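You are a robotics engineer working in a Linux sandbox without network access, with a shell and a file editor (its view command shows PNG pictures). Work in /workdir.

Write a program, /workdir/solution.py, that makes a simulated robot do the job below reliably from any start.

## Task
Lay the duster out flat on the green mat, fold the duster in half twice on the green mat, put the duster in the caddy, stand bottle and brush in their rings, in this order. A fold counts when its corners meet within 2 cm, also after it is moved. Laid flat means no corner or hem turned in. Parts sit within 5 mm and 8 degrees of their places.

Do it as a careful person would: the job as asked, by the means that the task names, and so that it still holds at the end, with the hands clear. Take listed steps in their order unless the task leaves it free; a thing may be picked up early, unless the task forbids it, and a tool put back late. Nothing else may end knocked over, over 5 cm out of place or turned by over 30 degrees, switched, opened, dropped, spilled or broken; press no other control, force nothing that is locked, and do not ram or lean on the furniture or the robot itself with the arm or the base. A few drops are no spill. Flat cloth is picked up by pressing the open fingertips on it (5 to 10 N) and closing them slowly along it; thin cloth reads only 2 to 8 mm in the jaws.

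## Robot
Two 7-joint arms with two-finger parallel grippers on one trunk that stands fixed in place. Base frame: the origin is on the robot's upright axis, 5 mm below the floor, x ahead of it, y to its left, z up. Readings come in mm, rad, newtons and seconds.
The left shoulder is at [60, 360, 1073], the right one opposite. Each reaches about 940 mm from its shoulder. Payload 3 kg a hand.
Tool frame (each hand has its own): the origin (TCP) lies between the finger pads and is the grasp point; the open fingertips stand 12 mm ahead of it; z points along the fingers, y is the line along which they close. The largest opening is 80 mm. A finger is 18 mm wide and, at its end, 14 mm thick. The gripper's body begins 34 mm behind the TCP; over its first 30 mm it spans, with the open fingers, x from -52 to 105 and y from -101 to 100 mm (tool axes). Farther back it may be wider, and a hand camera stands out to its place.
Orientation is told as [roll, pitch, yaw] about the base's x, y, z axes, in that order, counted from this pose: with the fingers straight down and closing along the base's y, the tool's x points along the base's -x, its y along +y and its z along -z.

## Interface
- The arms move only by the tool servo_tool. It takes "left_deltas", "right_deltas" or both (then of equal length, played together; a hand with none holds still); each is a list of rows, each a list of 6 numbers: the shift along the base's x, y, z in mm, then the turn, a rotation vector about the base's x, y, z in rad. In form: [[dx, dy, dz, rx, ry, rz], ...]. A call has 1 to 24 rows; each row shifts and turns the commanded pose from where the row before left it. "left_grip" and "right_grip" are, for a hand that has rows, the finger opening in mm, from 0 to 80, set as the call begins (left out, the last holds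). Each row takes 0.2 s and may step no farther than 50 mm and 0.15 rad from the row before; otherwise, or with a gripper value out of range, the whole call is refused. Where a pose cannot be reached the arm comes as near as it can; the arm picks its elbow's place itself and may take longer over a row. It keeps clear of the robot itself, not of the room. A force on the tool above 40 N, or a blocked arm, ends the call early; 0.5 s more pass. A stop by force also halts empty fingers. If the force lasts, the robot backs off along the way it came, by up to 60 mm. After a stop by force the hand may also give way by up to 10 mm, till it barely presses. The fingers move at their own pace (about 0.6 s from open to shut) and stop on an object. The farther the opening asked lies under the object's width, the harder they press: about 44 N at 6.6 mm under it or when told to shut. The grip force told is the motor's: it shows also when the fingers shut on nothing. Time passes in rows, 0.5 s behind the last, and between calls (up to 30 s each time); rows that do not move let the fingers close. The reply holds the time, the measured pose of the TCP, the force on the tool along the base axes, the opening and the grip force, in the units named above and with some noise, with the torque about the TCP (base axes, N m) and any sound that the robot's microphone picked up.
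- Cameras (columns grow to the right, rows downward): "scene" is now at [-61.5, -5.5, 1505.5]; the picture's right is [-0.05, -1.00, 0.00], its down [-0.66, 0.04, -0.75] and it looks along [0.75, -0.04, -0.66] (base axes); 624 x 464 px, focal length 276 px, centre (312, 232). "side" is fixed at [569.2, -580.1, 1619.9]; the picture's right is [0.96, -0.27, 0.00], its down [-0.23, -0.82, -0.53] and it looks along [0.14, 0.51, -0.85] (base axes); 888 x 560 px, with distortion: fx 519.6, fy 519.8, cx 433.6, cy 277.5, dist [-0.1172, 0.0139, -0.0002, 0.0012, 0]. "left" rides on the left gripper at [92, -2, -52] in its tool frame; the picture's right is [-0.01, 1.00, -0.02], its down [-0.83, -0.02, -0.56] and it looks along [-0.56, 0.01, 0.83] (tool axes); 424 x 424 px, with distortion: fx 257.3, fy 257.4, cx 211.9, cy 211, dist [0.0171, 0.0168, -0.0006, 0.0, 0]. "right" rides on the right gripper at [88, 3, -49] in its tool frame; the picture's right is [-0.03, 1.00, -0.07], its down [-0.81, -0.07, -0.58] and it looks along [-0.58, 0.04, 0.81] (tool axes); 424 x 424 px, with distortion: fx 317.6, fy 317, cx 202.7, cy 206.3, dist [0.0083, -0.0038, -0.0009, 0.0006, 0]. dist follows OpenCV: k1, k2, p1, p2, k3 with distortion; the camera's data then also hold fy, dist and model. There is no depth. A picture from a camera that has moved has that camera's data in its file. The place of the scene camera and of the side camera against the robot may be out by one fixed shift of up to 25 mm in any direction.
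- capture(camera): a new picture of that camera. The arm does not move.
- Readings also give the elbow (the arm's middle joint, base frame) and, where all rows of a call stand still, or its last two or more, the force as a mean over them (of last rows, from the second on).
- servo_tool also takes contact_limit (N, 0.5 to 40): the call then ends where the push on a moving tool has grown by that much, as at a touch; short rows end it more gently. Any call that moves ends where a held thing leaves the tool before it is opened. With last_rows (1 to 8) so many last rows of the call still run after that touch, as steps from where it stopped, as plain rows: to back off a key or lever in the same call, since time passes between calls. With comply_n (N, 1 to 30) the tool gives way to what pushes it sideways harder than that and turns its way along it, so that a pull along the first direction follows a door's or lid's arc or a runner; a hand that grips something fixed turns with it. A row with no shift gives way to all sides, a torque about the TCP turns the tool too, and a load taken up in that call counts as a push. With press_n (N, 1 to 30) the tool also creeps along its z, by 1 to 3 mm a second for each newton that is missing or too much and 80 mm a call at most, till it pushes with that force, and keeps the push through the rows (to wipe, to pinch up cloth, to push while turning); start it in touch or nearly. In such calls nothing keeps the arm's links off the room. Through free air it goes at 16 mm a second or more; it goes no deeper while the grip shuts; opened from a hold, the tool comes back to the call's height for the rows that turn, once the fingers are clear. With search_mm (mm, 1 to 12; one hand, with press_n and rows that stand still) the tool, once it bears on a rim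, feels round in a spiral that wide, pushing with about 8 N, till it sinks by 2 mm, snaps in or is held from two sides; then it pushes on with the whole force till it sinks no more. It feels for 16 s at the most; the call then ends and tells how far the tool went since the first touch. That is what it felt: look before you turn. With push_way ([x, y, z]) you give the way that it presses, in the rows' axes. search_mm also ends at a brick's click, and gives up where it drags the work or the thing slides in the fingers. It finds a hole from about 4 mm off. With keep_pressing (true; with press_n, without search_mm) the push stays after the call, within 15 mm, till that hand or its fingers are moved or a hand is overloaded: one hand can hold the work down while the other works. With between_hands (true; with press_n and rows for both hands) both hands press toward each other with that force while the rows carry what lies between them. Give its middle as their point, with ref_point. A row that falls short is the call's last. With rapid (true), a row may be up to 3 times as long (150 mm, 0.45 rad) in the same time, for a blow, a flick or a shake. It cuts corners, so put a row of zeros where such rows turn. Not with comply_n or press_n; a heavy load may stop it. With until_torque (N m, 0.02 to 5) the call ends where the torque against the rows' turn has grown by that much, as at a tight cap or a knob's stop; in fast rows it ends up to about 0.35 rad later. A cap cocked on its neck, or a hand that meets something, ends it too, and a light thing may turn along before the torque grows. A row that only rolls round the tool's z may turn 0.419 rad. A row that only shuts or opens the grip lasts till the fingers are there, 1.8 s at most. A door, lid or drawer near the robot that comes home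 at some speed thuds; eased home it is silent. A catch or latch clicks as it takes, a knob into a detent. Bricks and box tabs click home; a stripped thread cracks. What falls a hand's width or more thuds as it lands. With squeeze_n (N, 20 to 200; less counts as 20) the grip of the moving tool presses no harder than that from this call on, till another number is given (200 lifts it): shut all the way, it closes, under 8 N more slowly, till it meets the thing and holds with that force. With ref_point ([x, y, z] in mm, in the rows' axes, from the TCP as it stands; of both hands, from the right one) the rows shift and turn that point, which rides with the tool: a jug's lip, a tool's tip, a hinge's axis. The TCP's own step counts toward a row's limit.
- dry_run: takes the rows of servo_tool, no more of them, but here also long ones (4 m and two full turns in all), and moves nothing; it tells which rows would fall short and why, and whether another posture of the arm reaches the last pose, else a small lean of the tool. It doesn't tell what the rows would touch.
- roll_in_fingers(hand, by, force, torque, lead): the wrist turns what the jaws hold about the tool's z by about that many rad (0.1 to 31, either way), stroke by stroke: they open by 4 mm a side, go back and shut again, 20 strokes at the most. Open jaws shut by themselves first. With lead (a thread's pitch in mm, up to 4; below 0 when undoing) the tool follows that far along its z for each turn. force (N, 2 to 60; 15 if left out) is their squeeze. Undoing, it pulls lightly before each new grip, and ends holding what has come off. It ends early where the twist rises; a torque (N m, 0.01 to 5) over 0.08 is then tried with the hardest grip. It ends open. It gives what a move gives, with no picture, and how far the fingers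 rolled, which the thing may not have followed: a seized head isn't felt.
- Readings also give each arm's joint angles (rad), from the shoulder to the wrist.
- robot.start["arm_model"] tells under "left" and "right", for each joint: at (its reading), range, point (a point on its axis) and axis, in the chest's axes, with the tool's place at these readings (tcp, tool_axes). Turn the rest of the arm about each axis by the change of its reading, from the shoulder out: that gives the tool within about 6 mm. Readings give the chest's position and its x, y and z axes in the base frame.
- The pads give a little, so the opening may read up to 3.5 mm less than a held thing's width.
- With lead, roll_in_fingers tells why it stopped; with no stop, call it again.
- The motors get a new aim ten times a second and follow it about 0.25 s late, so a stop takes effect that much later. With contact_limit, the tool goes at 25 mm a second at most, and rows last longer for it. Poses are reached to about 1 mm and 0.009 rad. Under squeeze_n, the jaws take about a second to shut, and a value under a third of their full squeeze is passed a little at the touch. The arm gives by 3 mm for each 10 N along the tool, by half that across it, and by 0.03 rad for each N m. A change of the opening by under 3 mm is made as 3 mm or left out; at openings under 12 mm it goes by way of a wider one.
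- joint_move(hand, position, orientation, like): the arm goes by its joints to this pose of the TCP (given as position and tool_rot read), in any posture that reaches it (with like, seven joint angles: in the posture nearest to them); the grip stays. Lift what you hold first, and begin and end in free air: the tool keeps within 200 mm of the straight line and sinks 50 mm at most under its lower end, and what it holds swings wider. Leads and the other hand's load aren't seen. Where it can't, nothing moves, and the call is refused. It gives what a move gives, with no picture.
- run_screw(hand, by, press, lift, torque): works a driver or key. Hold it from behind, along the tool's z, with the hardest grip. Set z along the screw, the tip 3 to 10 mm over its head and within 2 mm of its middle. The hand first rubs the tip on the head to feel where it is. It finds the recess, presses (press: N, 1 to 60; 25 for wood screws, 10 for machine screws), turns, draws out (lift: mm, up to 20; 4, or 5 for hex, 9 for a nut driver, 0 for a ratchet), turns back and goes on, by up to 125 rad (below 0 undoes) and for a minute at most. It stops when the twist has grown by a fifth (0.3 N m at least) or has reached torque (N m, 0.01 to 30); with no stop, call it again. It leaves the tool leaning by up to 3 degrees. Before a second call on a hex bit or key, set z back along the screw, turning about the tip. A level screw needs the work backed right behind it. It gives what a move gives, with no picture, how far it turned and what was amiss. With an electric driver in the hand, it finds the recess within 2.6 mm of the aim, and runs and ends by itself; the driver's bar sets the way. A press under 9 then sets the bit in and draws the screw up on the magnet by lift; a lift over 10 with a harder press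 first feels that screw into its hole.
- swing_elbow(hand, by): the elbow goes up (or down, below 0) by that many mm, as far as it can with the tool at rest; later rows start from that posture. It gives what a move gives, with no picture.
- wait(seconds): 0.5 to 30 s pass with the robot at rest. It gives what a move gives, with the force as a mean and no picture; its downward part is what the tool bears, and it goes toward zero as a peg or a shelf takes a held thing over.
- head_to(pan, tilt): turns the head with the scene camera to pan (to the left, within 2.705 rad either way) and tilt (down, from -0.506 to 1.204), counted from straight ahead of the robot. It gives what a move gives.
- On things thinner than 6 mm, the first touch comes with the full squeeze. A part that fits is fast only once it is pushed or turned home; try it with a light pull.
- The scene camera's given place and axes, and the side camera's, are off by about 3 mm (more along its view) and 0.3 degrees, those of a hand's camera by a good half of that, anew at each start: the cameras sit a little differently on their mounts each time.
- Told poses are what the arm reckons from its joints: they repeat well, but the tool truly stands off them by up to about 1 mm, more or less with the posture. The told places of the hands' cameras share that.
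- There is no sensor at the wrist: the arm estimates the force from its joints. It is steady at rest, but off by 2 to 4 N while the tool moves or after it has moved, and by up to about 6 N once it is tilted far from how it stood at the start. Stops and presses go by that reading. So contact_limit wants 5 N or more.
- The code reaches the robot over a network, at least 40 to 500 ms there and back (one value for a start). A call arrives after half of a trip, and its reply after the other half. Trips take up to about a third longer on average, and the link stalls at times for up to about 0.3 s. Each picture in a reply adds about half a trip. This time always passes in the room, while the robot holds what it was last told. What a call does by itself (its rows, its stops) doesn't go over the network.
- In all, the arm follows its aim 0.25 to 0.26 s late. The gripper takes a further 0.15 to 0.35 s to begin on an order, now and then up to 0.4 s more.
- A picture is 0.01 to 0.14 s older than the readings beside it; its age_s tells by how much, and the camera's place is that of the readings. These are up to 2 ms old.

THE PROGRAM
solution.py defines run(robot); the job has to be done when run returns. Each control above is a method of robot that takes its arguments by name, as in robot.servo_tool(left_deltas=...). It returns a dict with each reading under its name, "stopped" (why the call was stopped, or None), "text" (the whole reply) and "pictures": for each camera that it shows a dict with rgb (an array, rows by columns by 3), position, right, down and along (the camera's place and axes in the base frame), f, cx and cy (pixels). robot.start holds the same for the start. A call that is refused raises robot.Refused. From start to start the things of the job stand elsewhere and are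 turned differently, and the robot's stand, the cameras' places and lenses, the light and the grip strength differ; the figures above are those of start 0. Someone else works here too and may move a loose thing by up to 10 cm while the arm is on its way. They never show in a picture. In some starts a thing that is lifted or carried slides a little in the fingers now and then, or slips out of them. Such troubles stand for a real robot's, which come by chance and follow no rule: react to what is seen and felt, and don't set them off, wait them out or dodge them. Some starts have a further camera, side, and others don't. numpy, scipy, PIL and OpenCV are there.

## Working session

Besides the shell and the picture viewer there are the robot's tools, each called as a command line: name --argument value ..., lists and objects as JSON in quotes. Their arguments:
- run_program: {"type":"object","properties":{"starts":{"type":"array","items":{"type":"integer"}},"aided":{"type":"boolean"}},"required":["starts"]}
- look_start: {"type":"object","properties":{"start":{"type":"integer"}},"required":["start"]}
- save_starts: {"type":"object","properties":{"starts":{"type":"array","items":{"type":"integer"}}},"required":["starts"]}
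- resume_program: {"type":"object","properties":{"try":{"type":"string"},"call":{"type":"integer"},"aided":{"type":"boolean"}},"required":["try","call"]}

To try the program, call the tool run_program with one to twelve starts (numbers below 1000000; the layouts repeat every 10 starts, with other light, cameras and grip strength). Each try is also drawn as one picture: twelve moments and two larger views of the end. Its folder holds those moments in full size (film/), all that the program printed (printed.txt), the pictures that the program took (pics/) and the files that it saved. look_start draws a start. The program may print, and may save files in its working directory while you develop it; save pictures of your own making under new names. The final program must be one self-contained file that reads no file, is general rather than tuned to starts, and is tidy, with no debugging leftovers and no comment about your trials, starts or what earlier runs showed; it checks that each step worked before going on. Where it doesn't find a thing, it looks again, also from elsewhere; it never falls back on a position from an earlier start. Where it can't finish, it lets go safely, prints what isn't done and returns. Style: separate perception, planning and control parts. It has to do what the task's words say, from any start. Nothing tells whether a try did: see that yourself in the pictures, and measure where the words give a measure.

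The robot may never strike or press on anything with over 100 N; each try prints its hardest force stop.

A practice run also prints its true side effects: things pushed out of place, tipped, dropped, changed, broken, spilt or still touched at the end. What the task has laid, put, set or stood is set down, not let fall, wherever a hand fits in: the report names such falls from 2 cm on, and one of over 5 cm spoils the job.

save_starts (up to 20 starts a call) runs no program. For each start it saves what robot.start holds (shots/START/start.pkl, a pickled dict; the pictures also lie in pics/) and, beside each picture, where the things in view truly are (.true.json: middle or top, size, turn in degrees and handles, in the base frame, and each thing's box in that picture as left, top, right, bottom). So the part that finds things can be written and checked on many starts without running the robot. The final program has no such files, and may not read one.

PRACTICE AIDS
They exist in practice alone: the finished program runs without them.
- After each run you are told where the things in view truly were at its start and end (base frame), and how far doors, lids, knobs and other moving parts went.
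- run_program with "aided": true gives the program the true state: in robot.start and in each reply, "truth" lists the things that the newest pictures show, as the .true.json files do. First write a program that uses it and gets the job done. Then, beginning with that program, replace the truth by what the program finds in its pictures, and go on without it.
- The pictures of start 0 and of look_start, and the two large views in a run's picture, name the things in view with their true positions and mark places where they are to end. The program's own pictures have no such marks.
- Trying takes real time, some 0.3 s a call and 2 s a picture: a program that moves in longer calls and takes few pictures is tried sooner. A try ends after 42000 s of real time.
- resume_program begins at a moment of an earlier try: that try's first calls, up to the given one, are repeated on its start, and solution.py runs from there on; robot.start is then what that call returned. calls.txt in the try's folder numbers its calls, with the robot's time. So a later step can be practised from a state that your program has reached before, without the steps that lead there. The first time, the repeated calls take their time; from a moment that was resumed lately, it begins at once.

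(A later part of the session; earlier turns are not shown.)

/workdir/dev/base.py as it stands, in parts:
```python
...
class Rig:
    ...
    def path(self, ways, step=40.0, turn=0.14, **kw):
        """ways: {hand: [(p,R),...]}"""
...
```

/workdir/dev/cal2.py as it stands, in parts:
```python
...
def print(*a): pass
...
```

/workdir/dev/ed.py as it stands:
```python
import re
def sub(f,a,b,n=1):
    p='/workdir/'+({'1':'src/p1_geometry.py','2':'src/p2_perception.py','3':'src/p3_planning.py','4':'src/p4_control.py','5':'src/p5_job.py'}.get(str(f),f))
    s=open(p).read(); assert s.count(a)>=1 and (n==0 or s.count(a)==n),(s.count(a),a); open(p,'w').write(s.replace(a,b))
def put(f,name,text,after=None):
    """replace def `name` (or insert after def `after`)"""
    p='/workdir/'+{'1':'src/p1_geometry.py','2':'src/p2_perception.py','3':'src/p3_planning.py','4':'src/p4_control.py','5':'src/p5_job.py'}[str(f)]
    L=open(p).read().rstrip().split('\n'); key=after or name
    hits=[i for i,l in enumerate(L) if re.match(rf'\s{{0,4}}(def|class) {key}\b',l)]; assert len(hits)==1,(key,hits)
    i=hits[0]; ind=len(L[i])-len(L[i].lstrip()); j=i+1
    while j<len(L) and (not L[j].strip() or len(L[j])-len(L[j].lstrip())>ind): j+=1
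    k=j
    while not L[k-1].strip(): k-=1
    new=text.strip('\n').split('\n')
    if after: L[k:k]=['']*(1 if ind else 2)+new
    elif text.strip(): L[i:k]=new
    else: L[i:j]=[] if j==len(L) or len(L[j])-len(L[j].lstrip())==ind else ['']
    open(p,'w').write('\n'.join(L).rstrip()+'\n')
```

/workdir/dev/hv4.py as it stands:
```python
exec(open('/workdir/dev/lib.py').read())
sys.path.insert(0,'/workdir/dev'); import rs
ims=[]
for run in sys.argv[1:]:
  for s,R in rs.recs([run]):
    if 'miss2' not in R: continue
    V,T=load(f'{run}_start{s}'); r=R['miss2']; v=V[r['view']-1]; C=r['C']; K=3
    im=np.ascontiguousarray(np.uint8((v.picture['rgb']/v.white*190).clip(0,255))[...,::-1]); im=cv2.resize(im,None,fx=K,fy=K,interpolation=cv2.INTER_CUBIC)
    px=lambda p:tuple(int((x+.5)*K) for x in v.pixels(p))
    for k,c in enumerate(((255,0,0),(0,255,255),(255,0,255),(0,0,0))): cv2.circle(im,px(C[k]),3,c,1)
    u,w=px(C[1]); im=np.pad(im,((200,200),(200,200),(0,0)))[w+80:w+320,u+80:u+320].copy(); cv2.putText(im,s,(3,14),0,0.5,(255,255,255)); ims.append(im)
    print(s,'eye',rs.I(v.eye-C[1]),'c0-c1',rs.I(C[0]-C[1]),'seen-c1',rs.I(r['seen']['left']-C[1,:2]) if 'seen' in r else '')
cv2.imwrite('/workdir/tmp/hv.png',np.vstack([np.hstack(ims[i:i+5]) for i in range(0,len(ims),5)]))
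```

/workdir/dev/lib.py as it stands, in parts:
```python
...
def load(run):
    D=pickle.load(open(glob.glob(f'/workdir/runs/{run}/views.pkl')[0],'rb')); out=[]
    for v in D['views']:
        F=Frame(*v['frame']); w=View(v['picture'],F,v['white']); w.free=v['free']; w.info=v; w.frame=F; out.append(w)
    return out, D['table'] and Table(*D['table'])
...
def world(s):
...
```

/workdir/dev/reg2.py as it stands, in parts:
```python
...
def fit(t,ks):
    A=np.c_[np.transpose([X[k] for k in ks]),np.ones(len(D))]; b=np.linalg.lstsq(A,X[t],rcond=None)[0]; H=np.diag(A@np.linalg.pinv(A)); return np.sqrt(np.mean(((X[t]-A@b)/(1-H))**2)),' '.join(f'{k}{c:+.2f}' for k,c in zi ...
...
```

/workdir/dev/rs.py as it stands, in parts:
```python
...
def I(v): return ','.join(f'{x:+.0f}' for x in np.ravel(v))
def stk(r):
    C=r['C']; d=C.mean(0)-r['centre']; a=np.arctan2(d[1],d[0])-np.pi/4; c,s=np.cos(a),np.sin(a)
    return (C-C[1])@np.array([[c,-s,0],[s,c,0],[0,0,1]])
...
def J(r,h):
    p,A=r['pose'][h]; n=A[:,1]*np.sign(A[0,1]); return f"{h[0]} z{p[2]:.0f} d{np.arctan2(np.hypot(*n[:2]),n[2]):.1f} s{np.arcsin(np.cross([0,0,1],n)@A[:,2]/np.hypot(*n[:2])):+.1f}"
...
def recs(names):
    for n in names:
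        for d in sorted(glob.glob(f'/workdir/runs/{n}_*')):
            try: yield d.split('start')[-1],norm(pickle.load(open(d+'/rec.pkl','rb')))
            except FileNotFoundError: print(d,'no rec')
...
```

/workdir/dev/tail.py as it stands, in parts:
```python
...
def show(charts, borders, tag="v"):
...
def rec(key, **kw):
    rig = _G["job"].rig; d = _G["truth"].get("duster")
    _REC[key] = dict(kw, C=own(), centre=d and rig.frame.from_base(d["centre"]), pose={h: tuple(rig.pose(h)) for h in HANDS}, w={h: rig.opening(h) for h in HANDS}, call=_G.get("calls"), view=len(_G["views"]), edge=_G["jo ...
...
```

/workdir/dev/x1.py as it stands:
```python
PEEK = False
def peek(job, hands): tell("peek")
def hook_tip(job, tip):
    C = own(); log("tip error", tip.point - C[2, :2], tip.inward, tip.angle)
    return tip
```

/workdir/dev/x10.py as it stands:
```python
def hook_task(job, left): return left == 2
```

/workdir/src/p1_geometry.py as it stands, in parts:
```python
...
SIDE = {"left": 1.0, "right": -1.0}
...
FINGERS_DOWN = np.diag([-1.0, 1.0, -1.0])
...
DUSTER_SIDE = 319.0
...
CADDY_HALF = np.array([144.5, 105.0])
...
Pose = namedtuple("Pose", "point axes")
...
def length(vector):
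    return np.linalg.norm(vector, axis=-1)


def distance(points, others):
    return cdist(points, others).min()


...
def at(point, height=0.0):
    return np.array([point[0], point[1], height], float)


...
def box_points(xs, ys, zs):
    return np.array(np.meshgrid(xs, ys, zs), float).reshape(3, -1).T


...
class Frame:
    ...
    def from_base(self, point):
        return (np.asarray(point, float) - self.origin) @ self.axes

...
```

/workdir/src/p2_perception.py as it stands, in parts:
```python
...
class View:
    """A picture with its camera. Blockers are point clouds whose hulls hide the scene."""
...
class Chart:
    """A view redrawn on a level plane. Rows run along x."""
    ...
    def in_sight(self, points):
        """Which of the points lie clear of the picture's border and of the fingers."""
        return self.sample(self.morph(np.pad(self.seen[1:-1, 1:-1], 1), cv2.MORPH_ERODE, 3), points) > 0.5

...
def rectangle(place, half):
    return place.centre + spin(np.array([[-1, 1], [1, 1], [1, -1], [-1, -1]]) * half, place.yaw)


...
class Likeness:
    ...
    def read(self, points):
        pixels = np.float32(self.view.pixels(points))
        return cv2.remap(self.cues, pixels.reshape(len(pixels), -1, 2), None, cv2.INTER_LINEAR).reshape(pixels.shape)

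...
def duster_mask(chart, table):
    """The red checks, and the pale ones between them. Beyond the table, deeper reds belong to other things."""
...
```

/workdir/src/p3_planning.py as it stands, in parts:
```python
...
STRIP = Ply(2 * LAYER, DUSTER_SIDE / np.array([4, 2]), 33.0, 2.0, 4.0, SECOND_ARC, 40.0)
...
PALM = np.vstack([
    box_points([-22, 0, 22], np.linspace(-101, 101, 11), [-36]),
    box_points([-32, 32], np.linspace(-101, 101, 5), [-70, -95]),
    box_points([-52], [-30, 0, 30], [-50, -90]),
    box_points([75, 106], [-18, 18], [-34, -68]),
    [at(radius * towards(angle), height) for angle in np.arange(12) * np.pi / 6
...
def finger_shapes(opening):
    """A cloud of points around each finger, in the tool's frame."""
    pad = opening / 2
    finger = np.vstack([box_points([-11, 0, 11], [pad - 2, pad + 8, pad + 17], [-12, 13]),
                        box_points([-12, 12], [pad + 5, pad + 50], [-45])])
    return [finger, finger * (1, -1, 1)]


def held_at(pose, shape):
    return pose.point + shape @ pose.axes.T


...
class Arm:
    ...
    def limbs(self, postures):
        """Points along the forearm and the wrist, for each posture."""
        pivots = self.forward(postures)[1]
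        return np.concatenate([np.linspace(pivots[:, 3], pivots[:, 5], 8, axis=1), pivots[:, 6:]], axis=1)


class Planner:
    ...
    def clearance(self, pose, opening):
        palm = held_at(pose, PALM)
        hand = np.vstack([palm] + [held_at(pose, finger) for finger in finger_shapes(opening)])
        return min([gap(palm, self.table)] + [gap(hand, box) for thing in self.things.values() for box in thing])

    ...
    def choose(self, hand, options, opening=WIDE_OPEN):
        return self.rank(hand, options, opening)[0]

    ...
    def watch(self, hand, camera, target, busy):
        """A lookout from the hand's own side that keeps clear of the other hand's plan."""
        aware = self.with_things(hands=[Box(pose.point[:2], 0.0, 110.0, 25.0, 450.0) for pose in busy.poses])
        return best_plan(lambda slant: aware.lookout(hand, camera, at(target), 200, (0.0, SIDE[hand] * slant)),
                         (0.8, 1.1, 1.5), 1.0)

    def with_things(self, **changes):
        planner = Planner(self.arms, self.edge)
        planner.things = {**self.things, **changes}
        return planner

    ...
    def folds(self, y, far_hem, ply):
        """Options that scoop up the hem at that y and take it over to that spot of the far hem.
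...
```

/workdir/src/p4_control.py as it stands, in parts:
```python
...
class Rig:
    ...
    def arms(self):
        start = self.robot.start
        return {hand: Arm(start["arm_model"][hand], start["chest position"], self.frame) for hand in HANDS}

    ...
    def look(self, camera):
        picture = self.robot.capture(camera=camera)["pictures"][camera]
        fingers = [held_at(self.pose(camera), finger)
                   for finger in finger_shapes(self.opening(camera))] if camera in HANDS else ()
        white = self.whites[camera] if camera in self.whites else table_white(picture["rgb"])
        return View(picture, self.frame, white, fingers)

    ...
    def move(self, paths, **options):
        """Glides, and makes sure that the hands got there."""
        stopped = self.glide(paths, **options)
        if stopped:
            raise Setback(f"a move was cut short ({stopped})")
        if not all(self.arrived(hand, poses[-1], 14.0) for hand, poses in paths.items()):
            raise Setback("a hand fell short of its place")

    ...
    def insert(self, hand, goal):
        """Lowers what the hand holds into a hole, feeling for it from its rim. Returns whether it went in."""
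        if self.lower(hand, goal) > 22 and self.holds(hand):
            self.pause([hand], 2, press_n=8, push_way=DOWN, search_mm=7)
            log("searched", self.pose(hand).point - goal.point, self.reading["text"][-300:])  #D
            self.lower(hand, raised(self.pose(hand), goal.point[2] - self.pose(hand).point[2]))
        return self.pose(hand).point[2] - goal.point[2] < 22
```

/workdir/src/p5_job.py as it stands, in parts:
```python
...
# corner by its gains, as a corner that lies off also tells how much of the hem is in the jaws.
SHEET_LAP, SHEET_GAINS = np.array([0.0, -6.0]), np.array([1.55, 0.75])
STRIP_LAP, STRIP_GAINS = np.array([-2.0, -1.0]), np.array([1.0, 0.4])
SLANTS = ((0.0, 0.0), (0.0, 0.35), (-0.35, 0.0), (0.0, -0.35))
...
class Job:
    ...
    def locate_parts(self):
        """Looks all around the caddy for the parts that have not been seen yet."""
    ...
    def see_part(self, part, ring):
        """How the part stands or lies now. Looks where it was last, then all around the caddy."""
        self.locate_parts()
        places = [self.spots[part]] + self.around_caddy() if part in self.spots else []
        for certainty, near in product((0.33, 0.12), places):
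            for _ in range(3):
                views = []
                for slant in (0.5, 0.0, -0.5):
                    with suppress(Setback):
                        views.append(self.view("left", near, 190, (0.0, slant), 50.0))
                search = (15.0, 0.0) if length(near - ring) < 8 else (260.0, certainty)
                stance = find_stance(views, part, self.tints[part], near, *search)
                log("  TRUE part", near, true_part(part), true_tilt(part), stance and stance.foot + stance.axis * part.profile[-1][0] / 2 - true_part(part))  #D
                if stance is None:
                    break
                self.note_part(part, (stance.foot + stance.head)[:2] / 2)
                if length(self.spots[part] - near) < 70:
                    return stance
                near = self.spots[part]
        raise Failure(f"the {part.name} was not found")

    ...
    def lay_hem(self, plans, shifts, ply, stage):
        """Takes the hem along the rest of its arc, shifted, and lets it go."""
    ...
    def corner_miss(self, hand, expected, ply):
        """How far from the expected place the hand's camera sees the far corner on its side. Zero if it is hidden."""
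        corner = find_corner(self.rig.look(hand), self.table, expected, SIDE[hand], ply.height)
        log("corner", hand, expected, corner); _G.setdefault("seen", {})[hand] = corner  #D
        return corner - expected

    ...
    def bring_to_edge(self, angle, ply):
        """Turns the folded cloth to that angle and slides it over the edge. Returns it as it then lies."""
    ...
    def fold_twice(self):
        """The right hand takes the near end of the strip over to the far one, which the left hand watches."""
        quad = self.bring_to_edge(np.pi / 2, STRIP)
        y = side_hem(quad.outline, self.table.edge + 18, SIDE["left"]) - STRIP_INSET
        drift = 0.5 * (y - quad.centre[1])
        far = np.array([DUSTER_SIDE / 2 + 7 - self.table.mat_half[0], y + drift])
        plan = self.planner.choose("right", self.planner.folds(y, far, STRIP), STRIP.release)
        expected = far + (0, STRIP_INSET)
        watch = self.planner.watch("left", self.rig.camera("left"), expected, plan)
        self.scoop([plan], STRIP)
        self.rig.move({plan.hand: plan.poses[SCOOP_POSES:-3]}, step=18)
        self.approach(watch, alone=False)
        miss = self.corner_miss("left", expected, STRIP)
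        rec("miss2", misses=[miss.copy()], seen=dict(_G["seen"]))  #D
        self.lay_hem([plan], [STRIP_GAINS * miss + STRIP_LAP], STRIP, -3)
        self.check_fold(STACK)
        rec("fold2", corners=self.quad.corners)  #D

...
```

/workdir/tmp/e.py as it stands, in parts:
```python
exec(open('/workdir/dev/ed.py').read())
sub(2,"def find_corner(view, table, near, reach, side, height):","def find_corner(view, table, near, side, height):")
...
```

View /workdir/tmp/hv.png

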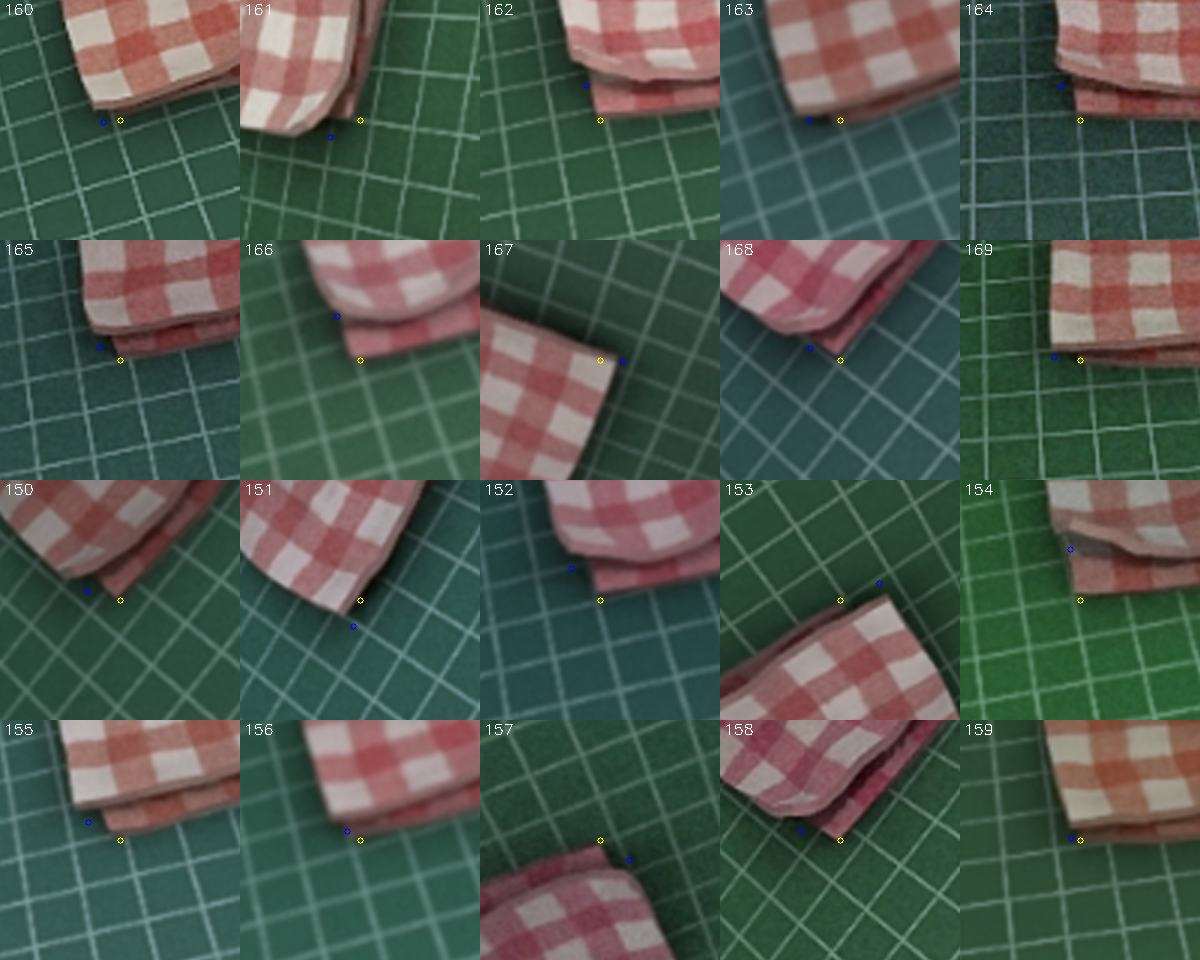

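```bash
cd /workdir && cat >> dev/reg2.py <<'E'
print('--')
for t,ks in (('held2',['c1look']),('held2',['len1']),('held2',['over2']),('x2',['c1look','c1rel']),('x2',['len1','c1rel']),('x2',['over2','c1rel']),('x2',['held2','c1rel']),('x2',['over2','c1rel','dip']),('x2',['over2','c1rel','c1look']),('y2',['y1look','ylat']),('y2',['y1look','ylat','y2held']),('y2',['y1look','ylat','y1sc']),('y2held',['y32'])): print(t,*fit(t,ks))
E
python dev/reg2.py 050 051 053 | sed -n '1p;/^--/,$p'
```

```text
29 {'x2': 8.2, 'y2': 6.3, 'dip': 1.2, 'held2': 5.2, 'held3': 4.2, 'over2': 4.6, 'len1': 5.0, 'len0': 4.5, 'c1look': 5.9, 'c0look': 5.4, 'c1rel': 7.1, 'c0rel': 6.0, 'adv': 8.9, 'c2rel': 10.6, 'c2z': 7.3, 'w': 3.4, 'y1look': 6.0, 'y1rel': 4.7, 'y2held': 4.4, 'y2rel': 4.9, 'ylat': 5.5, 'y1sc': 6.4, 'ydrift': 1.4, 'y01': 5.6, 'y32': 4.5}
--
held2 2.6839281301688134 c1look-0.78
held2 3.712273228182144 len1-0.78
held2 2.478977091392228 over2+1.03
x2 4.8374805294009455 c1look-0.73 c1rel-0.83
x2 5.401520982029944 len1-0.73 c1rel-0.79
x2 4.914597480411591 over2+0.92 c1rel-0.87
x2 4.694136402063318 held2+0.85 c1rel-0.85
x2 5.2316773361158075 over2+0.92 c1rel-0.87 dip-0.21
x2 4.8895812193869155 over2+0.42 c1rel-0.85 c1look-0.46
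y2 4.790542297323621 y1look-0.78 ylat+1.17
y2 3.816425366577273 y1look-0.78 ylat+1.21 y2held+0.66
y2 5.09916977956374 y1look-0.91 ylat+1.19 y1sc+0.14
y2held 4.147933323402831 y32-0.52
```

```bash
cd /workdir && cp -r src tmp/src_054 && python - <<'E'
exec(open('/workdir/dev/ed.py').read())
sub(3,'''        """A lookout from the hand's own side that keeps clear of the other hand's plan."""''','''        """A low lookout from the hand's own side that keeps clear of the other hand's plan."""''')
sub(3,"""at(target), 200, (0.0, SIDE[hand] * slant)),
                         (0.8, 1.1, 1.5), 1.0)""","""at(target), 200, (0.0, SIDE[hand] * slant)),
                         (1.9, 1.6, 1.3, 1.0), 1.0)""")
E
cat > dev/t11.py <<'E'
exec(open('/workdir/dev/lib.py').read())
for s in range(20):
    P,C,parts,F=world(s); lane=min(DUSTER_SIDE/2+16-212,rectangle(C,CADDY_HALF)[:,1].min()-DUSTER_SIDE/2-25)
    S=pickle.load(open(f'/workdir/shots/{s}/start.pkl','rb')); pic=S['pictures']['left']
    v=View(pic,F,np.ones(3)); ax=F.axes.T@Rotation.from_euler('xyz',S['left_tool_rot']).as_matrix()@FINGERS_DOWN; cam=Pose((v.eye-F.from_base(S['left_position']))@ax,ax.T@v.axes),pic['f']
    y=lane+22; far=np.array([-13,y+11]); f2=P.choose('right',P.folds(y,far,STRIP),40); e=far+(0,58)
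    w=P.watch('left',cam,e,f2); p=w.poses[0]; eye=p.point+p.axes@cam[0].point
    L=P.arms['left'].limbs(w.postures)[0]; R=P.arms['right'].limbs(f2.postures)[-4:].reshape(-1,3)
    print(s,round(w.score,2),'eye',(eye-at(e)).round(),'tcp',p.point.round(),'z',p.axes[:,2].round(1),'low',held_at(p,PALM)[:,2].min().round(),'parts',round(P.with_things(caddy=[]).clearance(p,80)),'palms',round(min(distance(held_at(p,np.vstack([PALM,*finger_shapes(80)])),held_at(q,PALM)) for q in f2.poses[-4:])),'limbs',round(distance(L,R)))
E
python dev/t11.py
```

```text
0 1.45 eye [  0. 260. 137.] tcp [ 27. 216. 136.] z [-0.3 -0.6 -0.7] low 94.0 parts 94 palms 112 limbs 279
1 1.45 eye [  0. 271. 143.] tcp [ 23. 224. 139.] z [-0.4 -0.6 -0.7] low 92.0 parts 92 palms 112 limbs 290
2 1.41 eye [  0. 282. 148.] tcp [ -5. 231. 160.] z [-0.1 -0.6 -0.8] low 120.0 parts 105 palms 128 limbs 292
3 1.41 eye [  0. 285. 150.] tcp [-14. 223. 154.] z [-0.  -0.5 -0.9] low 128.0 parts 128 palms 123 limbs 270
4 1.41 eye [  0. 331. 174.] tcp [  3. 271. 189.] z [-0.  -0.6 -0.8] low 148.0 parts 93 palms 173 limbs 342
5 1.43 eye [  0. 266. 140.] tcp [  9. 225. 137.] z [-0.2 -0.5 -0.8] low 110.0 parts 110 palms 114 limbs 276
6 1.43 eye [  0. 335. 176.] tcp [  9. 286. 177.] z [-0.2 -0.6 -0.8] low 145.0 parts 86 palms 169 limbs 352
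7 1.45 eye [  0. 296. 156.] tcp [ 27. 255. 157.] z [-0.3 -0.7 -0.7] low 112.0 parts 72 palms 142 limbs 324
8 1.45 eye [  0. 304. 160.] tcp [ 12. 262. 155.] z [-0.4 -0.6 -0.7] low 111.0 parts 79 palms 150 limbs 325
9 1.41 eye [  0. 296. 156.] tcp [-12. 254. 158.] z [-0.1 -0.5 -0.8] low 128.0 parts 88 palms 144 limbs 305
10 1.45 eye [  0. 324. 170.] tcp [ 28. 287. 164.] z [-0.3 -0.6 -0.7] low 125.0 parts 63 palms 170 limbs 349
11 1.45 eye [  0. 297. 157.] tcp [ 23. 253. 144.] z [-0.4 -0.6 -0.7] low 102.0 parts 74 palms 137 limbs 315
12 1.41 eye [  0. 308. 162.] tcp [ -1. 266. 165.] z [-0.1 -0.6 -0.8] low 132.0 parts 73 palms 158 limbs 321
13 1.41 eye [  0. 280. 148.] tcp [-20. 220. 158.] z [-0.1 -0.6 -0.8] low 120.0 parts 120 palms 127 limbs 276
14 1.41 eye [  0. 271. 143.] tcp [-10. 212. 144.] z [-0.1 -0.5 -0.8] low 114.0 parts 114 palms 114 limbs 274
15 1.43 eye [  0. 297. 156.] tcp [  7. 253. 168.] z [-0.2 -0.7 -0.7] low 125.0 parts 91 palms 152 limbs 312
16 1.43 eye [  0. 272. 143.] tcp [  5. 231. 148.] z [-0.2 -0.6 -0.8] low 115.0 parts 115 palms 122 limbs 291
17 1.45 eye [  0. 287. 151.] tcp [ 26. 241. 143.] z [-0.3 -0.6 -0.8] low 107.0 parts 85 palms 129 limbs 299
18 1.45 eye [  0. 262. 138.] tcp [ 28. 221. 137.] z [-0.3 -0.7 -0.7] low 91.0 parts 91 palms 107 limbs 290
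19 1.41 eye [  0. 337. 177.] tcp [ -8. 291. 183.] z [-0.1 -0.5 -0.8] low 153.0 parts 70 palms 176 limbs 342
```

```bash
cd /workdir && python - <<'E'
exec(open('/workdir/dev/ed.py').read())
put(2,'find_lower_corner','''
def find_lower_corner(view, table, near):
    """The far left corner of the lower of two layers, if a low view from the left shows it close to that point.

    Otherwise the point.
    """
    chart = Chart(view, near, 70.0, 0.0, cell=0.5)
    points = chart.grid[duster_mask(chart, table) & chart.seen & (length(chart.grid - near) < 48)]
    if not len(points):
        return near
    tip = points[(points @ (0.4, 1.0)).argmax()]
    show([chart], [tip + box_points(np.arange(-3, 4), np.arange(-3, 4), [0])[:, :2] / 2], "c")  #D
    return tip + (2, 2) if length(tip - near) < 45 and chart.in_sight(tip[None])[0] else near
''',after='find_corner')
sub(5,'''        quad = self.bring_to_edge(np.pi / 2, STRIP)
''','''        self.locate_parts()
        quad = self.bring_to_edge(np.pi / 2, STRIP)
''')
sub(5,'''        miss = self.corner_miss("left", expected, STRIP)
        rec("miss2", misses=[miss.copy()], seen=dict(_G["seen"]))  #D
        self.lay_hem([plan], [STRIP_GAINS * miss + STRIP_LAP], STRIP, -3)
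''','''        taut = find_lower_corner(self.rig.look("left"), self.table, expected)
        rec("miss2", misses=[taut - expected], seen=dict(left=taut), expected=expected)  #D
        self.rig.move({plan.hand: [plan.poses[-3]]}, step=12)
        dragged = find_lower_corner(self.rig.look("left"), self.table, taut)
        rec("miss2b", misses=[dragged - expected], seen=dict(left=dragged))  #D
        self.lay_hem([plan], [STRIP_GAINS * (taut - expected) + (dragged - taut) * (1, 0) + STRIP_LAP], STRIP, -2)
''')
sub(5,"STRIP_LAP, STRIP_GAINS = np.array([-2.0, -1.0]), np.array([1.0, 0.4])","STRIP_LAP, STRIP_GAINS = np.array([-2.0, 2.0]), np.array([1.3, 0.6])")
sub(5,"SHEET_LAP, SHEET_GAINS = np.array([0.0, -6.0])","SHEET_LAP, SHEET_GAINS = np.array([0.5, -5.5])")
E
python dev/build.py dev/x1.py dev/x10.py
```

```text
1966 lines
```

run_program --starts '[170,171,172,203,174,175,176,177,178,179]' --aided true

```text
start 170: the program ran to its end; ended at 514 s after 223 calls; force stops 0; side effects: none; picture: runs/056_start170/film.png
truly, at the start (base frame, mm): duster middle [757.0, -393.0, 763.0], its own corners [[747.0, -414.0, 747.0], [868.0, -434.0, 748.0], [732.0, -291.0, 749.0], [609.0, -460.0, 749.0]], 36% lying open; green mat top [772.0, -140.0, 745.0], turned -85.0 degrees; caddy top [666.0, 158.0, 749.0], turned -84.0 degrees; caddy middle [706.0, 162.0, 765.0], turned -84.0 degrees; shelf cleaner bottle middle [794.0, 369.0, 816.0], turned -98.0 degrees; round shelf brush middle [667.0, 312.0, 793.0], turned -75.0 degrees
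truly, at the end (base frame, mm): duster middle [662.0, 164.0, 762.0], its own corners [[586.0, 87.0, 759.0], [592.0, 79.0, 752.0], [608.0, 88.0, 770.0], [598.0, 89.0, 766.0]], 24% lying open; green mat top [772.0, -140.0, 745.0], turned -85.0 degrees; caddy top [666.0, 158.0, 749.0], turned -84.0 degrees; caddy middle [706.0, 162.0, 765.0], turned -84.0 degrees; shelf cleaner bottle middle [794.0, 369.0, 816.0], turned -98.0 degrees; round shelf brush middle [667.0, 312.0, 793.0], turned -75.0 degrees

start 171: the program ran to its end; ended at 514 s after 221 calls; force stops 0; side effects: none; picture: runs/056_start171/film.png
truly, at the start (base frame, mm): duster middle [824.0, -272.0, 763.0], its own corners [[815.0, -294.0, 745.0], [937.0, -311.0, 745.0], [765.0, -173.0, 747.0], [689.0, -323.0, 748.0]], 32% lying open; green mat top [754.0, 8.0, 742.0], turned -80.0 degrees; caddy top [721.0, 304.0, 746.0], turned -60.0 degrees; caddy middle [756.0, 324.0, 762.0], turned -60.0 degrees; shelf cleaner bottle middle [732.0, 487.0, 813.0], turned -61.0 degrees; round shelf brush middle [619.0, 444.0, 790.0], turned -88.0 degrees
truly, at the end (base frame, mm): duster middle [715.0, 305.0, 761.0], its own corners [[694.0, 196.0, 754.0], [674.0, 210.0, 749.0], [704.0, 212.0, 766.0], [693.0, 207.0, 762.0]], 25% lying open; green mat top [754.0, 8.0, 742.0], turned -80.0 degrees; caddy top [721.0, 304.0, 746.0], turned -60.0 degrees; caddy middle [756.0, 324.0, 762.0], turned -60.0 degrees; shelf cleaner bottle middle [732.0, 487.0, 813.0], turned -61.0 degrees; round shelf brush middle [619.0, 444.0, 790.0], turned -88.0 degrees; shelf light switch middle [741.0, -610.0, 1145.0], turned to 7.0 degrees (shut -7.0, open 7.0); ceiling light switch middle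 [768.0, -605.0, 1145.0], turned to 7.0 degrees (shut -7.0, open 7.0)
truly, parts that move: shelf light switch turns from -7 (shut) to 7 (open) degrees: 7 at the start, 7 to 7 on the way, 7 at the end; ceiling light switch turns from -7 (shut) to 7 (open) degrees: 7 at the start, 7 to 7 on the way, 7 at the end

start 172: the program ran to its end; ended at 409 s after 174 calls; force stops 0; side effects: none; picture: runs/056_start172/film.png
truly, at the start (base frame, mm): duster middle [795.0, -375.0, 764.0], its own corners [[777.0, -391.0, 747.0], [872.0, -480.0, 748.0], [825.0, -267.0, 749.0], [646.0, -338.0, 750.0]], 34% lying open; green mat top [766.0, -156.0, 745.0], turned -94.0 degrees; caddy top [714.0, 167.0, 749.0], turned -95.0 degrees; caddy middle [754.0, 163.0, 765.0], turned -95.0 degrees; shelf cleaner bottle middle [860.0, 314.0, 816.0], turned -81.0 degrees; round shelf brush middle [728.0, 339.0, 793.0], turned -88.0 degrees
truly, at the end (base frame, mm): duster middle [709.0, 176.0, 762.0], its own corners [[622.0, 118.0, 760.0], [622.0, 110.0, 752.0], [635.0, 102.0, 767.0], [625.0, 108.0, 766.0]], 26% lying open; green mat top [766.0, -156.0, 745.0], turned -94.0 degrees; caddy top [714.0, 167.0, 749.0], turned -95.0 degrees; caddy middle [754.0, 163.0, 765.0], turned -95.0 degrees; shelf cleaner bottle middle [860.0, 314.0, 816.0], turned -81.0 degrees; round shelf brush middle [728.0, 339.0, 793.0], turned -88.0 degrees; shelf light switch middle [598.0, -751.0, 1148.0], turned to 7.0 degrees (shut -7.0, open 7.0); ceiling light switch middle [625.0, -753.0, 1148.0], turned to 7.0 degrees (shut -7.0, open 7.0)
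truly, parts that move: shelf light switch turns from -7 (shut) to 7 (open) degrees: 7 at the start, 7 to 7 on the way, 7 at the end; ceiling light switch turns from -7 (shut) to 7 (open) degrees: 7 at the start, 7 to 7 on the way, 7 at the end

start 203: the program ran to its end; ended at 370 s after 175 calls; force stops 0; side effects: none; picture: runs/056_start203/film.png
truly, at the start (base frame, mm): duster middle [597.0, -685.0, 766.0], its own corners [[579.0, -695.0, 751.0], [664.0, -781.0, 749.0], [639.0, -544.0, 752.0], [443.0, -654.0, 751.0]], 34% lying open; green mat top [666.0, -400.0, 747.0], turned -98.0 degrees; caddy top [678.0, -126.0, 751.0], turned -76.0 degrees; caddy middle [716.0, -116.0, 767.0], turned -76.0 degrees; shelf cleaner bottle middle [786.0, 93.0, 818.0], turned -71.0 degrees; round shelf brush middle [681.0, 102.0, 795.0], turned -79.0 degrees
truly, at the end (base frame, mm): duster middle [673.0, -122.0, 765.0], its own corners [[618.0, -214.0, 761.0], [610.0, -211.0, 754.0], [635.0, -203.0, 772.0], [622.0, -209.0, 768.0]], 24% lying open; green mat top [666.0, -400.0, 747.0], turned -98.0 degrees; caddy top [678.0, -126.0, 751.0], turned -76.0 degrees; caddy middle [716.0, -116.0, 767.0], turned -76.0 degrees; shelf cleaner bottle middle [786.0, 93.0, 818.0], turned -71.0 degrees; round shelf brush middle [681.0, 102.0, 795.0], turned -79.0 degrees
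truly, parts that move: ceiling light switch turns from -7 (shut) to 7 (open) degrees: 7 at the start, 7 to 7 on the way, 7 at the end; shelf light switch turns from -7 (shut) to 7 (open) degrees: 7 at the start, 7 to 7 on the way, 7 at the end

start 174: the program ran to its end; ended at 458 s after 191 calls; force stops 0; side effects: none; picture: runs/056_start174/film.png
truly, at the start (base frame, mm): duster middle [688.0, -403.0, 756.0], its own corners [[671.0, -418.0, 742.0], [751.0, -511.0, 742.0], [724.0, -239.0, 744.0], [542.0, -360.0, 743.0]], 42% lying open; green mat top [748.0, -194.0, 739.0], turned -96.0 degrees; caddy top [718.0, 87.0, 743.0], turned -72.0 degrees; caddy middle [756.0, 99.0, 759.0], turned -72.0 degrees; shelf cleaner bottle middle [853.0, 301.0, 810.0], turned -112.0 degrees; round shelf brush middle [746.0, 310.0, 787.0], turned -135.0 degrees
truly, at the end (base frame, mm): duster middle [720.0, 87.0, 758.0], its own corners [[668.0, -9.0, 755.0], [659.0, 1.0, 746.0], [678.0, 3.0, 764.0], [670.0, -2.0, 760.0]], 25% lying open; green mat top [748.0, -194.0, 739.0], turned -96.0 degrees; caddy top [718.0, 87.0, 743.0], turned -72.0 degrees; caddy middle [756.0, 99.0, 759.0], turned -72.0 degrees; shelf cleaner bottle middle [853.0, 301.0, 810.0], turned -112.0 degrees; round shelf brush middle [746.0, 310.0, 787.0], turned -135.0 degrees; shelf light switch middle [558.0, -782.0, 1142.0], turned to 7.0 degrees (shut -7.0, open 7.0); ceiling light switch middle [585.0, -785.0, 1142.0], turned to 7.0 degrees (shut -7.0, open 7.0)
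truly, parts that move: shelf light switch turns from -7 (shut) to 7 (open) degrees: 7 at the start, 7 to 7 on the way, 7 at the end; ceiling light switch turns from -7 (shut) to 7 (open) degrees: 7 at the start, 7 to 7 on the way, 7 at the end

start 175: the program ran to its end; ended at 590 s after 236 calls; force stops 0; side effects: none; picture: runs/056_start175/film.png
truly, at the start (base frame, mm): duster middle [831.0, -394.0, 756.0], its own corners [[811.0, -406.0, 739.0], [896.0, -488.0, 739.0], [843.0, -273.0, 741.0], [685.0, -361.0, 741.0]], 33% lying open; green mat top [770.0, -208.0, 736.0], turned -89.0 degrees; caddy top [757.0, 81.0, 740.0], turned -79.0 degrees; caddy middle [796.0, 88.0, 756.0], turned -79.0 degrees; shelf cleaner bottle middle [813.0, 277.0, 807.0], turned -110.0 degrees; round shelf brush middle [689.0, 264.0, 784.0], turned -75.0 degrees
truly, at the end (base frame, mm): duster middle [751.0, 85.0, 753.0], its own corners [[680.0, 11.0, 749.0], [681.0, -1.0, 743.0], [706.0, 3.0, 759.0], [691.0, -1.0, 756.0]], 24% lying open; green mat top [770.0, -208.0, 736.0], turned -89.0 degrees; caddy top [757.0, 81.0, 740.0], turned -79.0 degrees; caddy middle [796.0, 88.0, 756.0], turned -79.0 degrees; shelf cleaner bottle middle [813.0, 277.0, 807.0], turned -110.0 degrees; round shelf brush middle [689.0, 264.0, 784.0], turned -75.0 degrees
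truly, parts that move: ceiling light switch turns from -7 (shut) to 7 (open) degrees: 7 at the start, 7 to 7 on the way, 7 at the end; shelf light switch turns from -7 (shut) to 7 (open) degrees: 7 at the start, 7 to 7 on the way, 7 at the end

start 176: the program ran to its end; ended at 748 s after 325 calls; force stops 0; side effects: none; picture: runs/056_start176/film.png
truly, at the start (base frame, mm): duster middle [766.0, -407.0, 751.0], its own corners [[746.0, -419.0, 734.0], [843.0, -494.0, 734.0], [769.0, -278.0, 735.0], [604.0, -402.0, 736.0]], 34% lying open; green mat top [775.0, -153.0, 731.0], turned -90.0 degrees; caddy top [710.0, 172.0, 735.0], turned -90.0 degrees; caddy middle [750.0, 172.0, 751.0], turned -90.0 degrees; shelf cleaner bottle middle [845.0, 346.0, 802.0], turned -115.0 degrees; round shelf brush middle [703.0, 339.0, 779.0], turned -67.0 degrees
truly, at the end (base frame, mm): duster middle [708.0, 175.0, 749.0], its own corners [[617.0, 110.0, 745.0], [617.0, 112.0, 738.0], [643.0, 111.0, 756.0], [631.0, 113.0, 753.0]], 24% lying open; green mat top [775.0, -153.0, 731.0], turned -90.0 degrees; caddy top [710.0, 172.0, 735.0], turned -90.0 degrees; caddy middle [750.0, 172.0, 751.0], turned -90.0 degrees; shelf cleaner bottle middle [845.0, 346.0, 802.0], turned -115.0 degrees; round shelf brush middle [703.0, 339.0, 779.0], turned -67.0 degrees
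truly, parts that move: shelf light switch turns from -7 (shut) to 7 (open) degrees: 7 at the start, 7 to 7 on the way, 7 at the end

start 177: the program ran to its end; ended at 405 s after 172 calls; force stops 0; side effects: none; picture: runs/056_start177/film.png
truly, at the start (base frame, mm): duster middle [817.0, -388.0, 759.0], its own corners [[807.0, -412.0, 742.0], [927.0, -447.0, 742.0], [790.0, -278.0, 744.0], [664.0, -430.0, 744.0]], 35% lying open; green mat top [762.0, -110.0, 740.0], turned -84.0 degrees; caddy top [655.0, 175.0, 743.0], turned -81.0 degrees; caddy middle [694.0, 181.0, 759.0], turned -81.0 degrees; shelf cleaner bottle middle [783.0, 353.0, 810.0], turned -99.0 degrees; round shelf brush middle [634.0, 378.0, 787.0], turned -112.0 degrees
truly, at the end (base frame, mm): duster middle [646.0, 178.0, 757.0], its own corners [[575.0, 98.0, 753.0], [580.0, 96.0, 746.0], [595.0, 91.0, 763.0], [585.0, 90.0, 759.0]], 25% lying open; green mat top [762.0, -110.0, 740.0], turned -84.0 degrees; caddy top [655.0, 175.0, 743.0], turned -81.0 degrees; caddy middle [694.0, 181.0, 759.0], turned -81.0 degrees; shelf cleaner bottle middle [783.0, 353.0, 810.0], turned -99.0 degrees; round shelf brush middle [634.0, 378.0, 787.0], turned -112.0 degrees; shelf light switch middle [700.0, -725.0, 1142.0], turned to 7.0 degrees (shut -7.0, open 7.0)
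truly, parts that move: shelf light switch turns from -7 (shut) to 7 (open) degrees: 7 at the start, 7 to 7 on the way, 7 at the end; ceiling light switch turns from -7 (shut) to 7 (open) degrees: 7 at the start, 7 to 7 on the way, 7 at the end

start 178: the program ran to its end; ended at 372 s after 170 calls; force stops 0; side effects: none; picture: runs/056_start178/film.png
truly, at the start (base frame, mm): duster middle [813.0, -329.0, 762.0], its own corners [[803.0, -354.0, 745.0], [920.0, -368.0, 745.0], [783.0, -219.0, 746.0], [662.0, -387.0, 747.0]], 35% lying open; green mat top [752.0, -72.0, 742.0], turned -85.0 degrees; caddy top [723.0, 235.0, 746.0], turned -83.0 degrees; caddy middle [763.0, 240.0, 762.0], turned -83.0 degrees; shelf cleaner bottle middle [771.0, 434.0, 813.0], turned -61.0 degrees; round shelf brush middle [642.0, 387.0, 790.0], turned -78.0 degrees
truly, at the end (base frame, mm): duster middle [724.0, 235.0, 760.0], its own corners [[660.0, 145.0, 757.0], [666.0, 146.0, 749.0], [667.0, 154.0, 769.0], [661.0, 149.0, 765.0]], 25% lying open; green mat top [752.0, -72.0, 742.0], turned -85.0 degrees; caddy top [723.0, 235.0, 746.0], turned -83.0 degrees; caddy middle [763.0, 240.0, 762.0], turned -83.0 degrees; shelf cleaner bottle middle [771.0, 434.0, 813.0], turned -61.0 degrees; round shelf brush middle [642.0, 387.0, 790.0], turned -78.0 degrees; shelf light switch middle [682.0, -686.0, 1145.0], turned to 7.0 degrees (shut -7.0, open 7.0); ceiling light switch middle [709.0, -684.0, 1145.0], turned to 7.0 degrees (shut -7.0, open 7.0)
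truly, parts that move: shelf light switch turns from -7 (shut) to 7 (open) degrees: 7 at the start, 7 to 7 on the way, 7 at the end; ceiling light switch turns from -7 (shut) to 7 (open) degrees: 7 at the start, 7 to 7 on the way, 7 at the end

start 179: the program ran to its end; ended at 362 s after 172 calls; force stops 0; side effects: none; picture: runs/056_start179/film.png
truly, at the start (base frame, mm): duster middle [689.0, -484.0, 767.0], its own corners [[679.0, -502.0, 752.0], [801.0, -534.0, 752.0], [644.0, -389.0, 752.0], [542.0, -527.0, 754.0]], 34% lying open; green mat top [719.0, -251.0, 749.0], turned -100.0 degrees; caddy top [740.0, 66.0, 753.0], turned -107.0 degrees; caddy middle [778.0, 54.0, 769.0], turned -107.0 degrees; shelf cleaner bottle middle [866.0, 224.0, 820.0], turned -104.0 degrees; round shelf brush middle [769.0, 231.0, 797.0], turned -86.0 degrees
truly, at the end (base frame, mm): duster middle [738.0, 65.0, 766.0], its own corners [[642.0, 28.0, 763.0], [647.0, 18.0, 756.0], [646.0, 16.0, 774.0], [641.0, 15.0, 769.0]], 25% lying open; green mat top [719.0, -251.0, 749.0], turned -100.0 degrees; caddy top [740.0, 66.0, 753.0], turned -107.0 degrees; caddy middle [778.0, 54.0, 769.0], turned -107.0 degrees; shelf cleaner bottle middle [866.0, 224.0, 820.0], turned -104.0 degrees; round shelf brush middle [769.0, 231.0, 797.0], turned -86.0 degrees; shelf light switch middle [492.0, -825.0, 1152.0], turned to 7.0 degrees (shut -7.0, open 7.0); ceiling light switch middle [519.0, -830.0, 1152.0], turned to 7.0 degrees (shut -7.0, open 7.0)
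truly, parts that move: shelf light switch turns from -7 (shut) to 7 (open) degrees: 7 at the start, 7 to 7 on the way, 7 at the end; ceiling light switch turns from -7 (shut) to 7 (open) degrees: 7 at the start, 7 to 7 on the way, 7 at the end
```

```bash
cd /workdir && cat > dev/f2.py <<'E'
import sys; sys.path.insert(0,'/workdir/dev')
from rs import *
def loc(q,h,n):
    p,A=q['pose'][h]; d=(q['C'][n]-p); nn=A[:,1]*np.sign(A[0,1]); w=np.cross([0,1,0],nn); return np.array([-d@w, abs(d[1])])
T=[]
for s,r in recs([a for a in sys.argv[1:] if a[0]!='-']):
    if 'fold2' not in r: print(s,'-'); continue
    G,S0,M,N,E,F=(r[x] for x in ('edge2','scoop2','miss2','miss2b','release2','fold2')); p=E['pose']['right'][0]; e=M['expected']
    row=[*(G['C'][0]-G['C'][1])[:2],*loc(S0,'right',2),*(M['seen']['left']-M['C'][1,:2]),(N['seen']['left']-N['C'][1,:2])[0],*(M['C'][1,:2]-e),*np.diff([q['C'][1,0] for q in (M,N,F)]),*(F['C'][2]-p)[:2],*stk(F)[[0,3,2],:2].ravel()]; T.append(row)
    if '-q' not in sys.argv: print(s,J(E,'right')[6:10],'stag',I(row[:2]),'held',I(row[2:4]),'err',I(row[4:7]),'true',I(row[7:9]),'drag',I(row[9:11]),'t-x',I(row[11:13]),'|',S(F),'|',S(r['bay']) if 'bay' in r else '')
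print('mean',I(np.mean(T,0))); print('sd',np.std(T,0))
E
python dev/f2.py 056; python dev/hv4.py 056 >/dev/null; grep -c tug runs/056*/log.txt | cut -c15-17,26- | xargs; grep "SETBACK\|posture\|STOP" runs/056*/log.txt | cut -c10-200
```

```text
170 d1.9 stag +8,+0 held +11,+47 err -3,+3,-4 true +1,-7 drag +0,+4 t-x +22,+53 | +8,+1 +0,-1 -5,+1 =13/19 | +5,-8 -7,-9 -17,-8 =22/26
171 d1.7 stag +0,+18 held +11,+47 err -5,+6,-4 true +4,-16 drag +0,+5 t-x +23,+53 | +2,+18 +0,+13 -9,+7 =18/23 | -10,+22 -15,+12 -27,+14 =30/35
172 d1.9 stag +2,-3 held +5,+35 err -3,+13,-3 true -20,-5 drag +0,+12 t-x +38,+57 | +5,-2 +4,+7 -2,+12 =16/19 | +1,-8 -3,+2 -14,+7 =21/22
174 d1.9 stag +2,+7 held +20,+44 err -1,+4,-1 true -3,-4 drag +0,+1 t-x +22,+53 | +4,+9 +5,+8 +2,+0 =9/18 | -6,+12 -10,+6 -19,+3 =19/26
175 d1.9 stag +3,-1 held +9,+48 err -3,+9,-7 true -1,-7 drag +0,+5 t-x +18,+58 | +3,-1 -3,+7 -14,+10 =20/24 | -1,-12 -10,+1 -25,-0 =27/30
176 d1.9 stag +1,+4 held +5,+50 err -2,+3,-5 true +5,+3 drag +0,+6 t-x +14,+60 | +1,+4 -5,+1 -14,+5 =15/23 | -0,+2 -14,-3 -26,-2 =26/32
177 d1.7 stag +9,-1 held +19,+45 err -4,+5,-4 true -11,-5 drag +0,+3 t-x +35,+55 | +10,-2 +3,+7 +0,+5 =12/20 | +5,-3 -4,+7 -14,+7 =21/23
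178 d1.7 stag +7,+5 held +11,+45 err -0,+0,-0 true -15,-5 drag +0,+5 t-x +41,+48 | +7,+6 +12,+2 +9,-6 =12/22 | +6,-0 +4,-4 -2,-8 =11/22
179 d1.9 stag +7,-3 held +25,+43 err -2,+5,+0 true -11,-0 drag +0,+3 t-x +34,+57 | +10,-4 +11,+5 +9,+4 =12/21 | +8,-8 +5,+5 +0,+2 =13/18
203 d1.9 stag +4,+4 held +19,+41 err -0,+10,-0 true -1,+1 drag +0,+5 t-x +20,+53 | +5,+3 +5,+3 -4,+3 =8/19 | -7,+5 -12,+1 -26,-2 =26/32
mean +4,+3,+13,+44,-2,+6,-3,-5,-5,+0,+5,+27,+55,+5,+3,+3,+5,-3,+4
sd [2.9 6.1 6.6 4.1 1.4 3.5 2.2 8.1 4.9 0.  2.8 8.9 3.3 3.  6.2 5.3 3.9 7.8 4.8]
170:11 171:10 172:5 174:8 175:11 176:20 177:6 178:6 179:5 203:7
```

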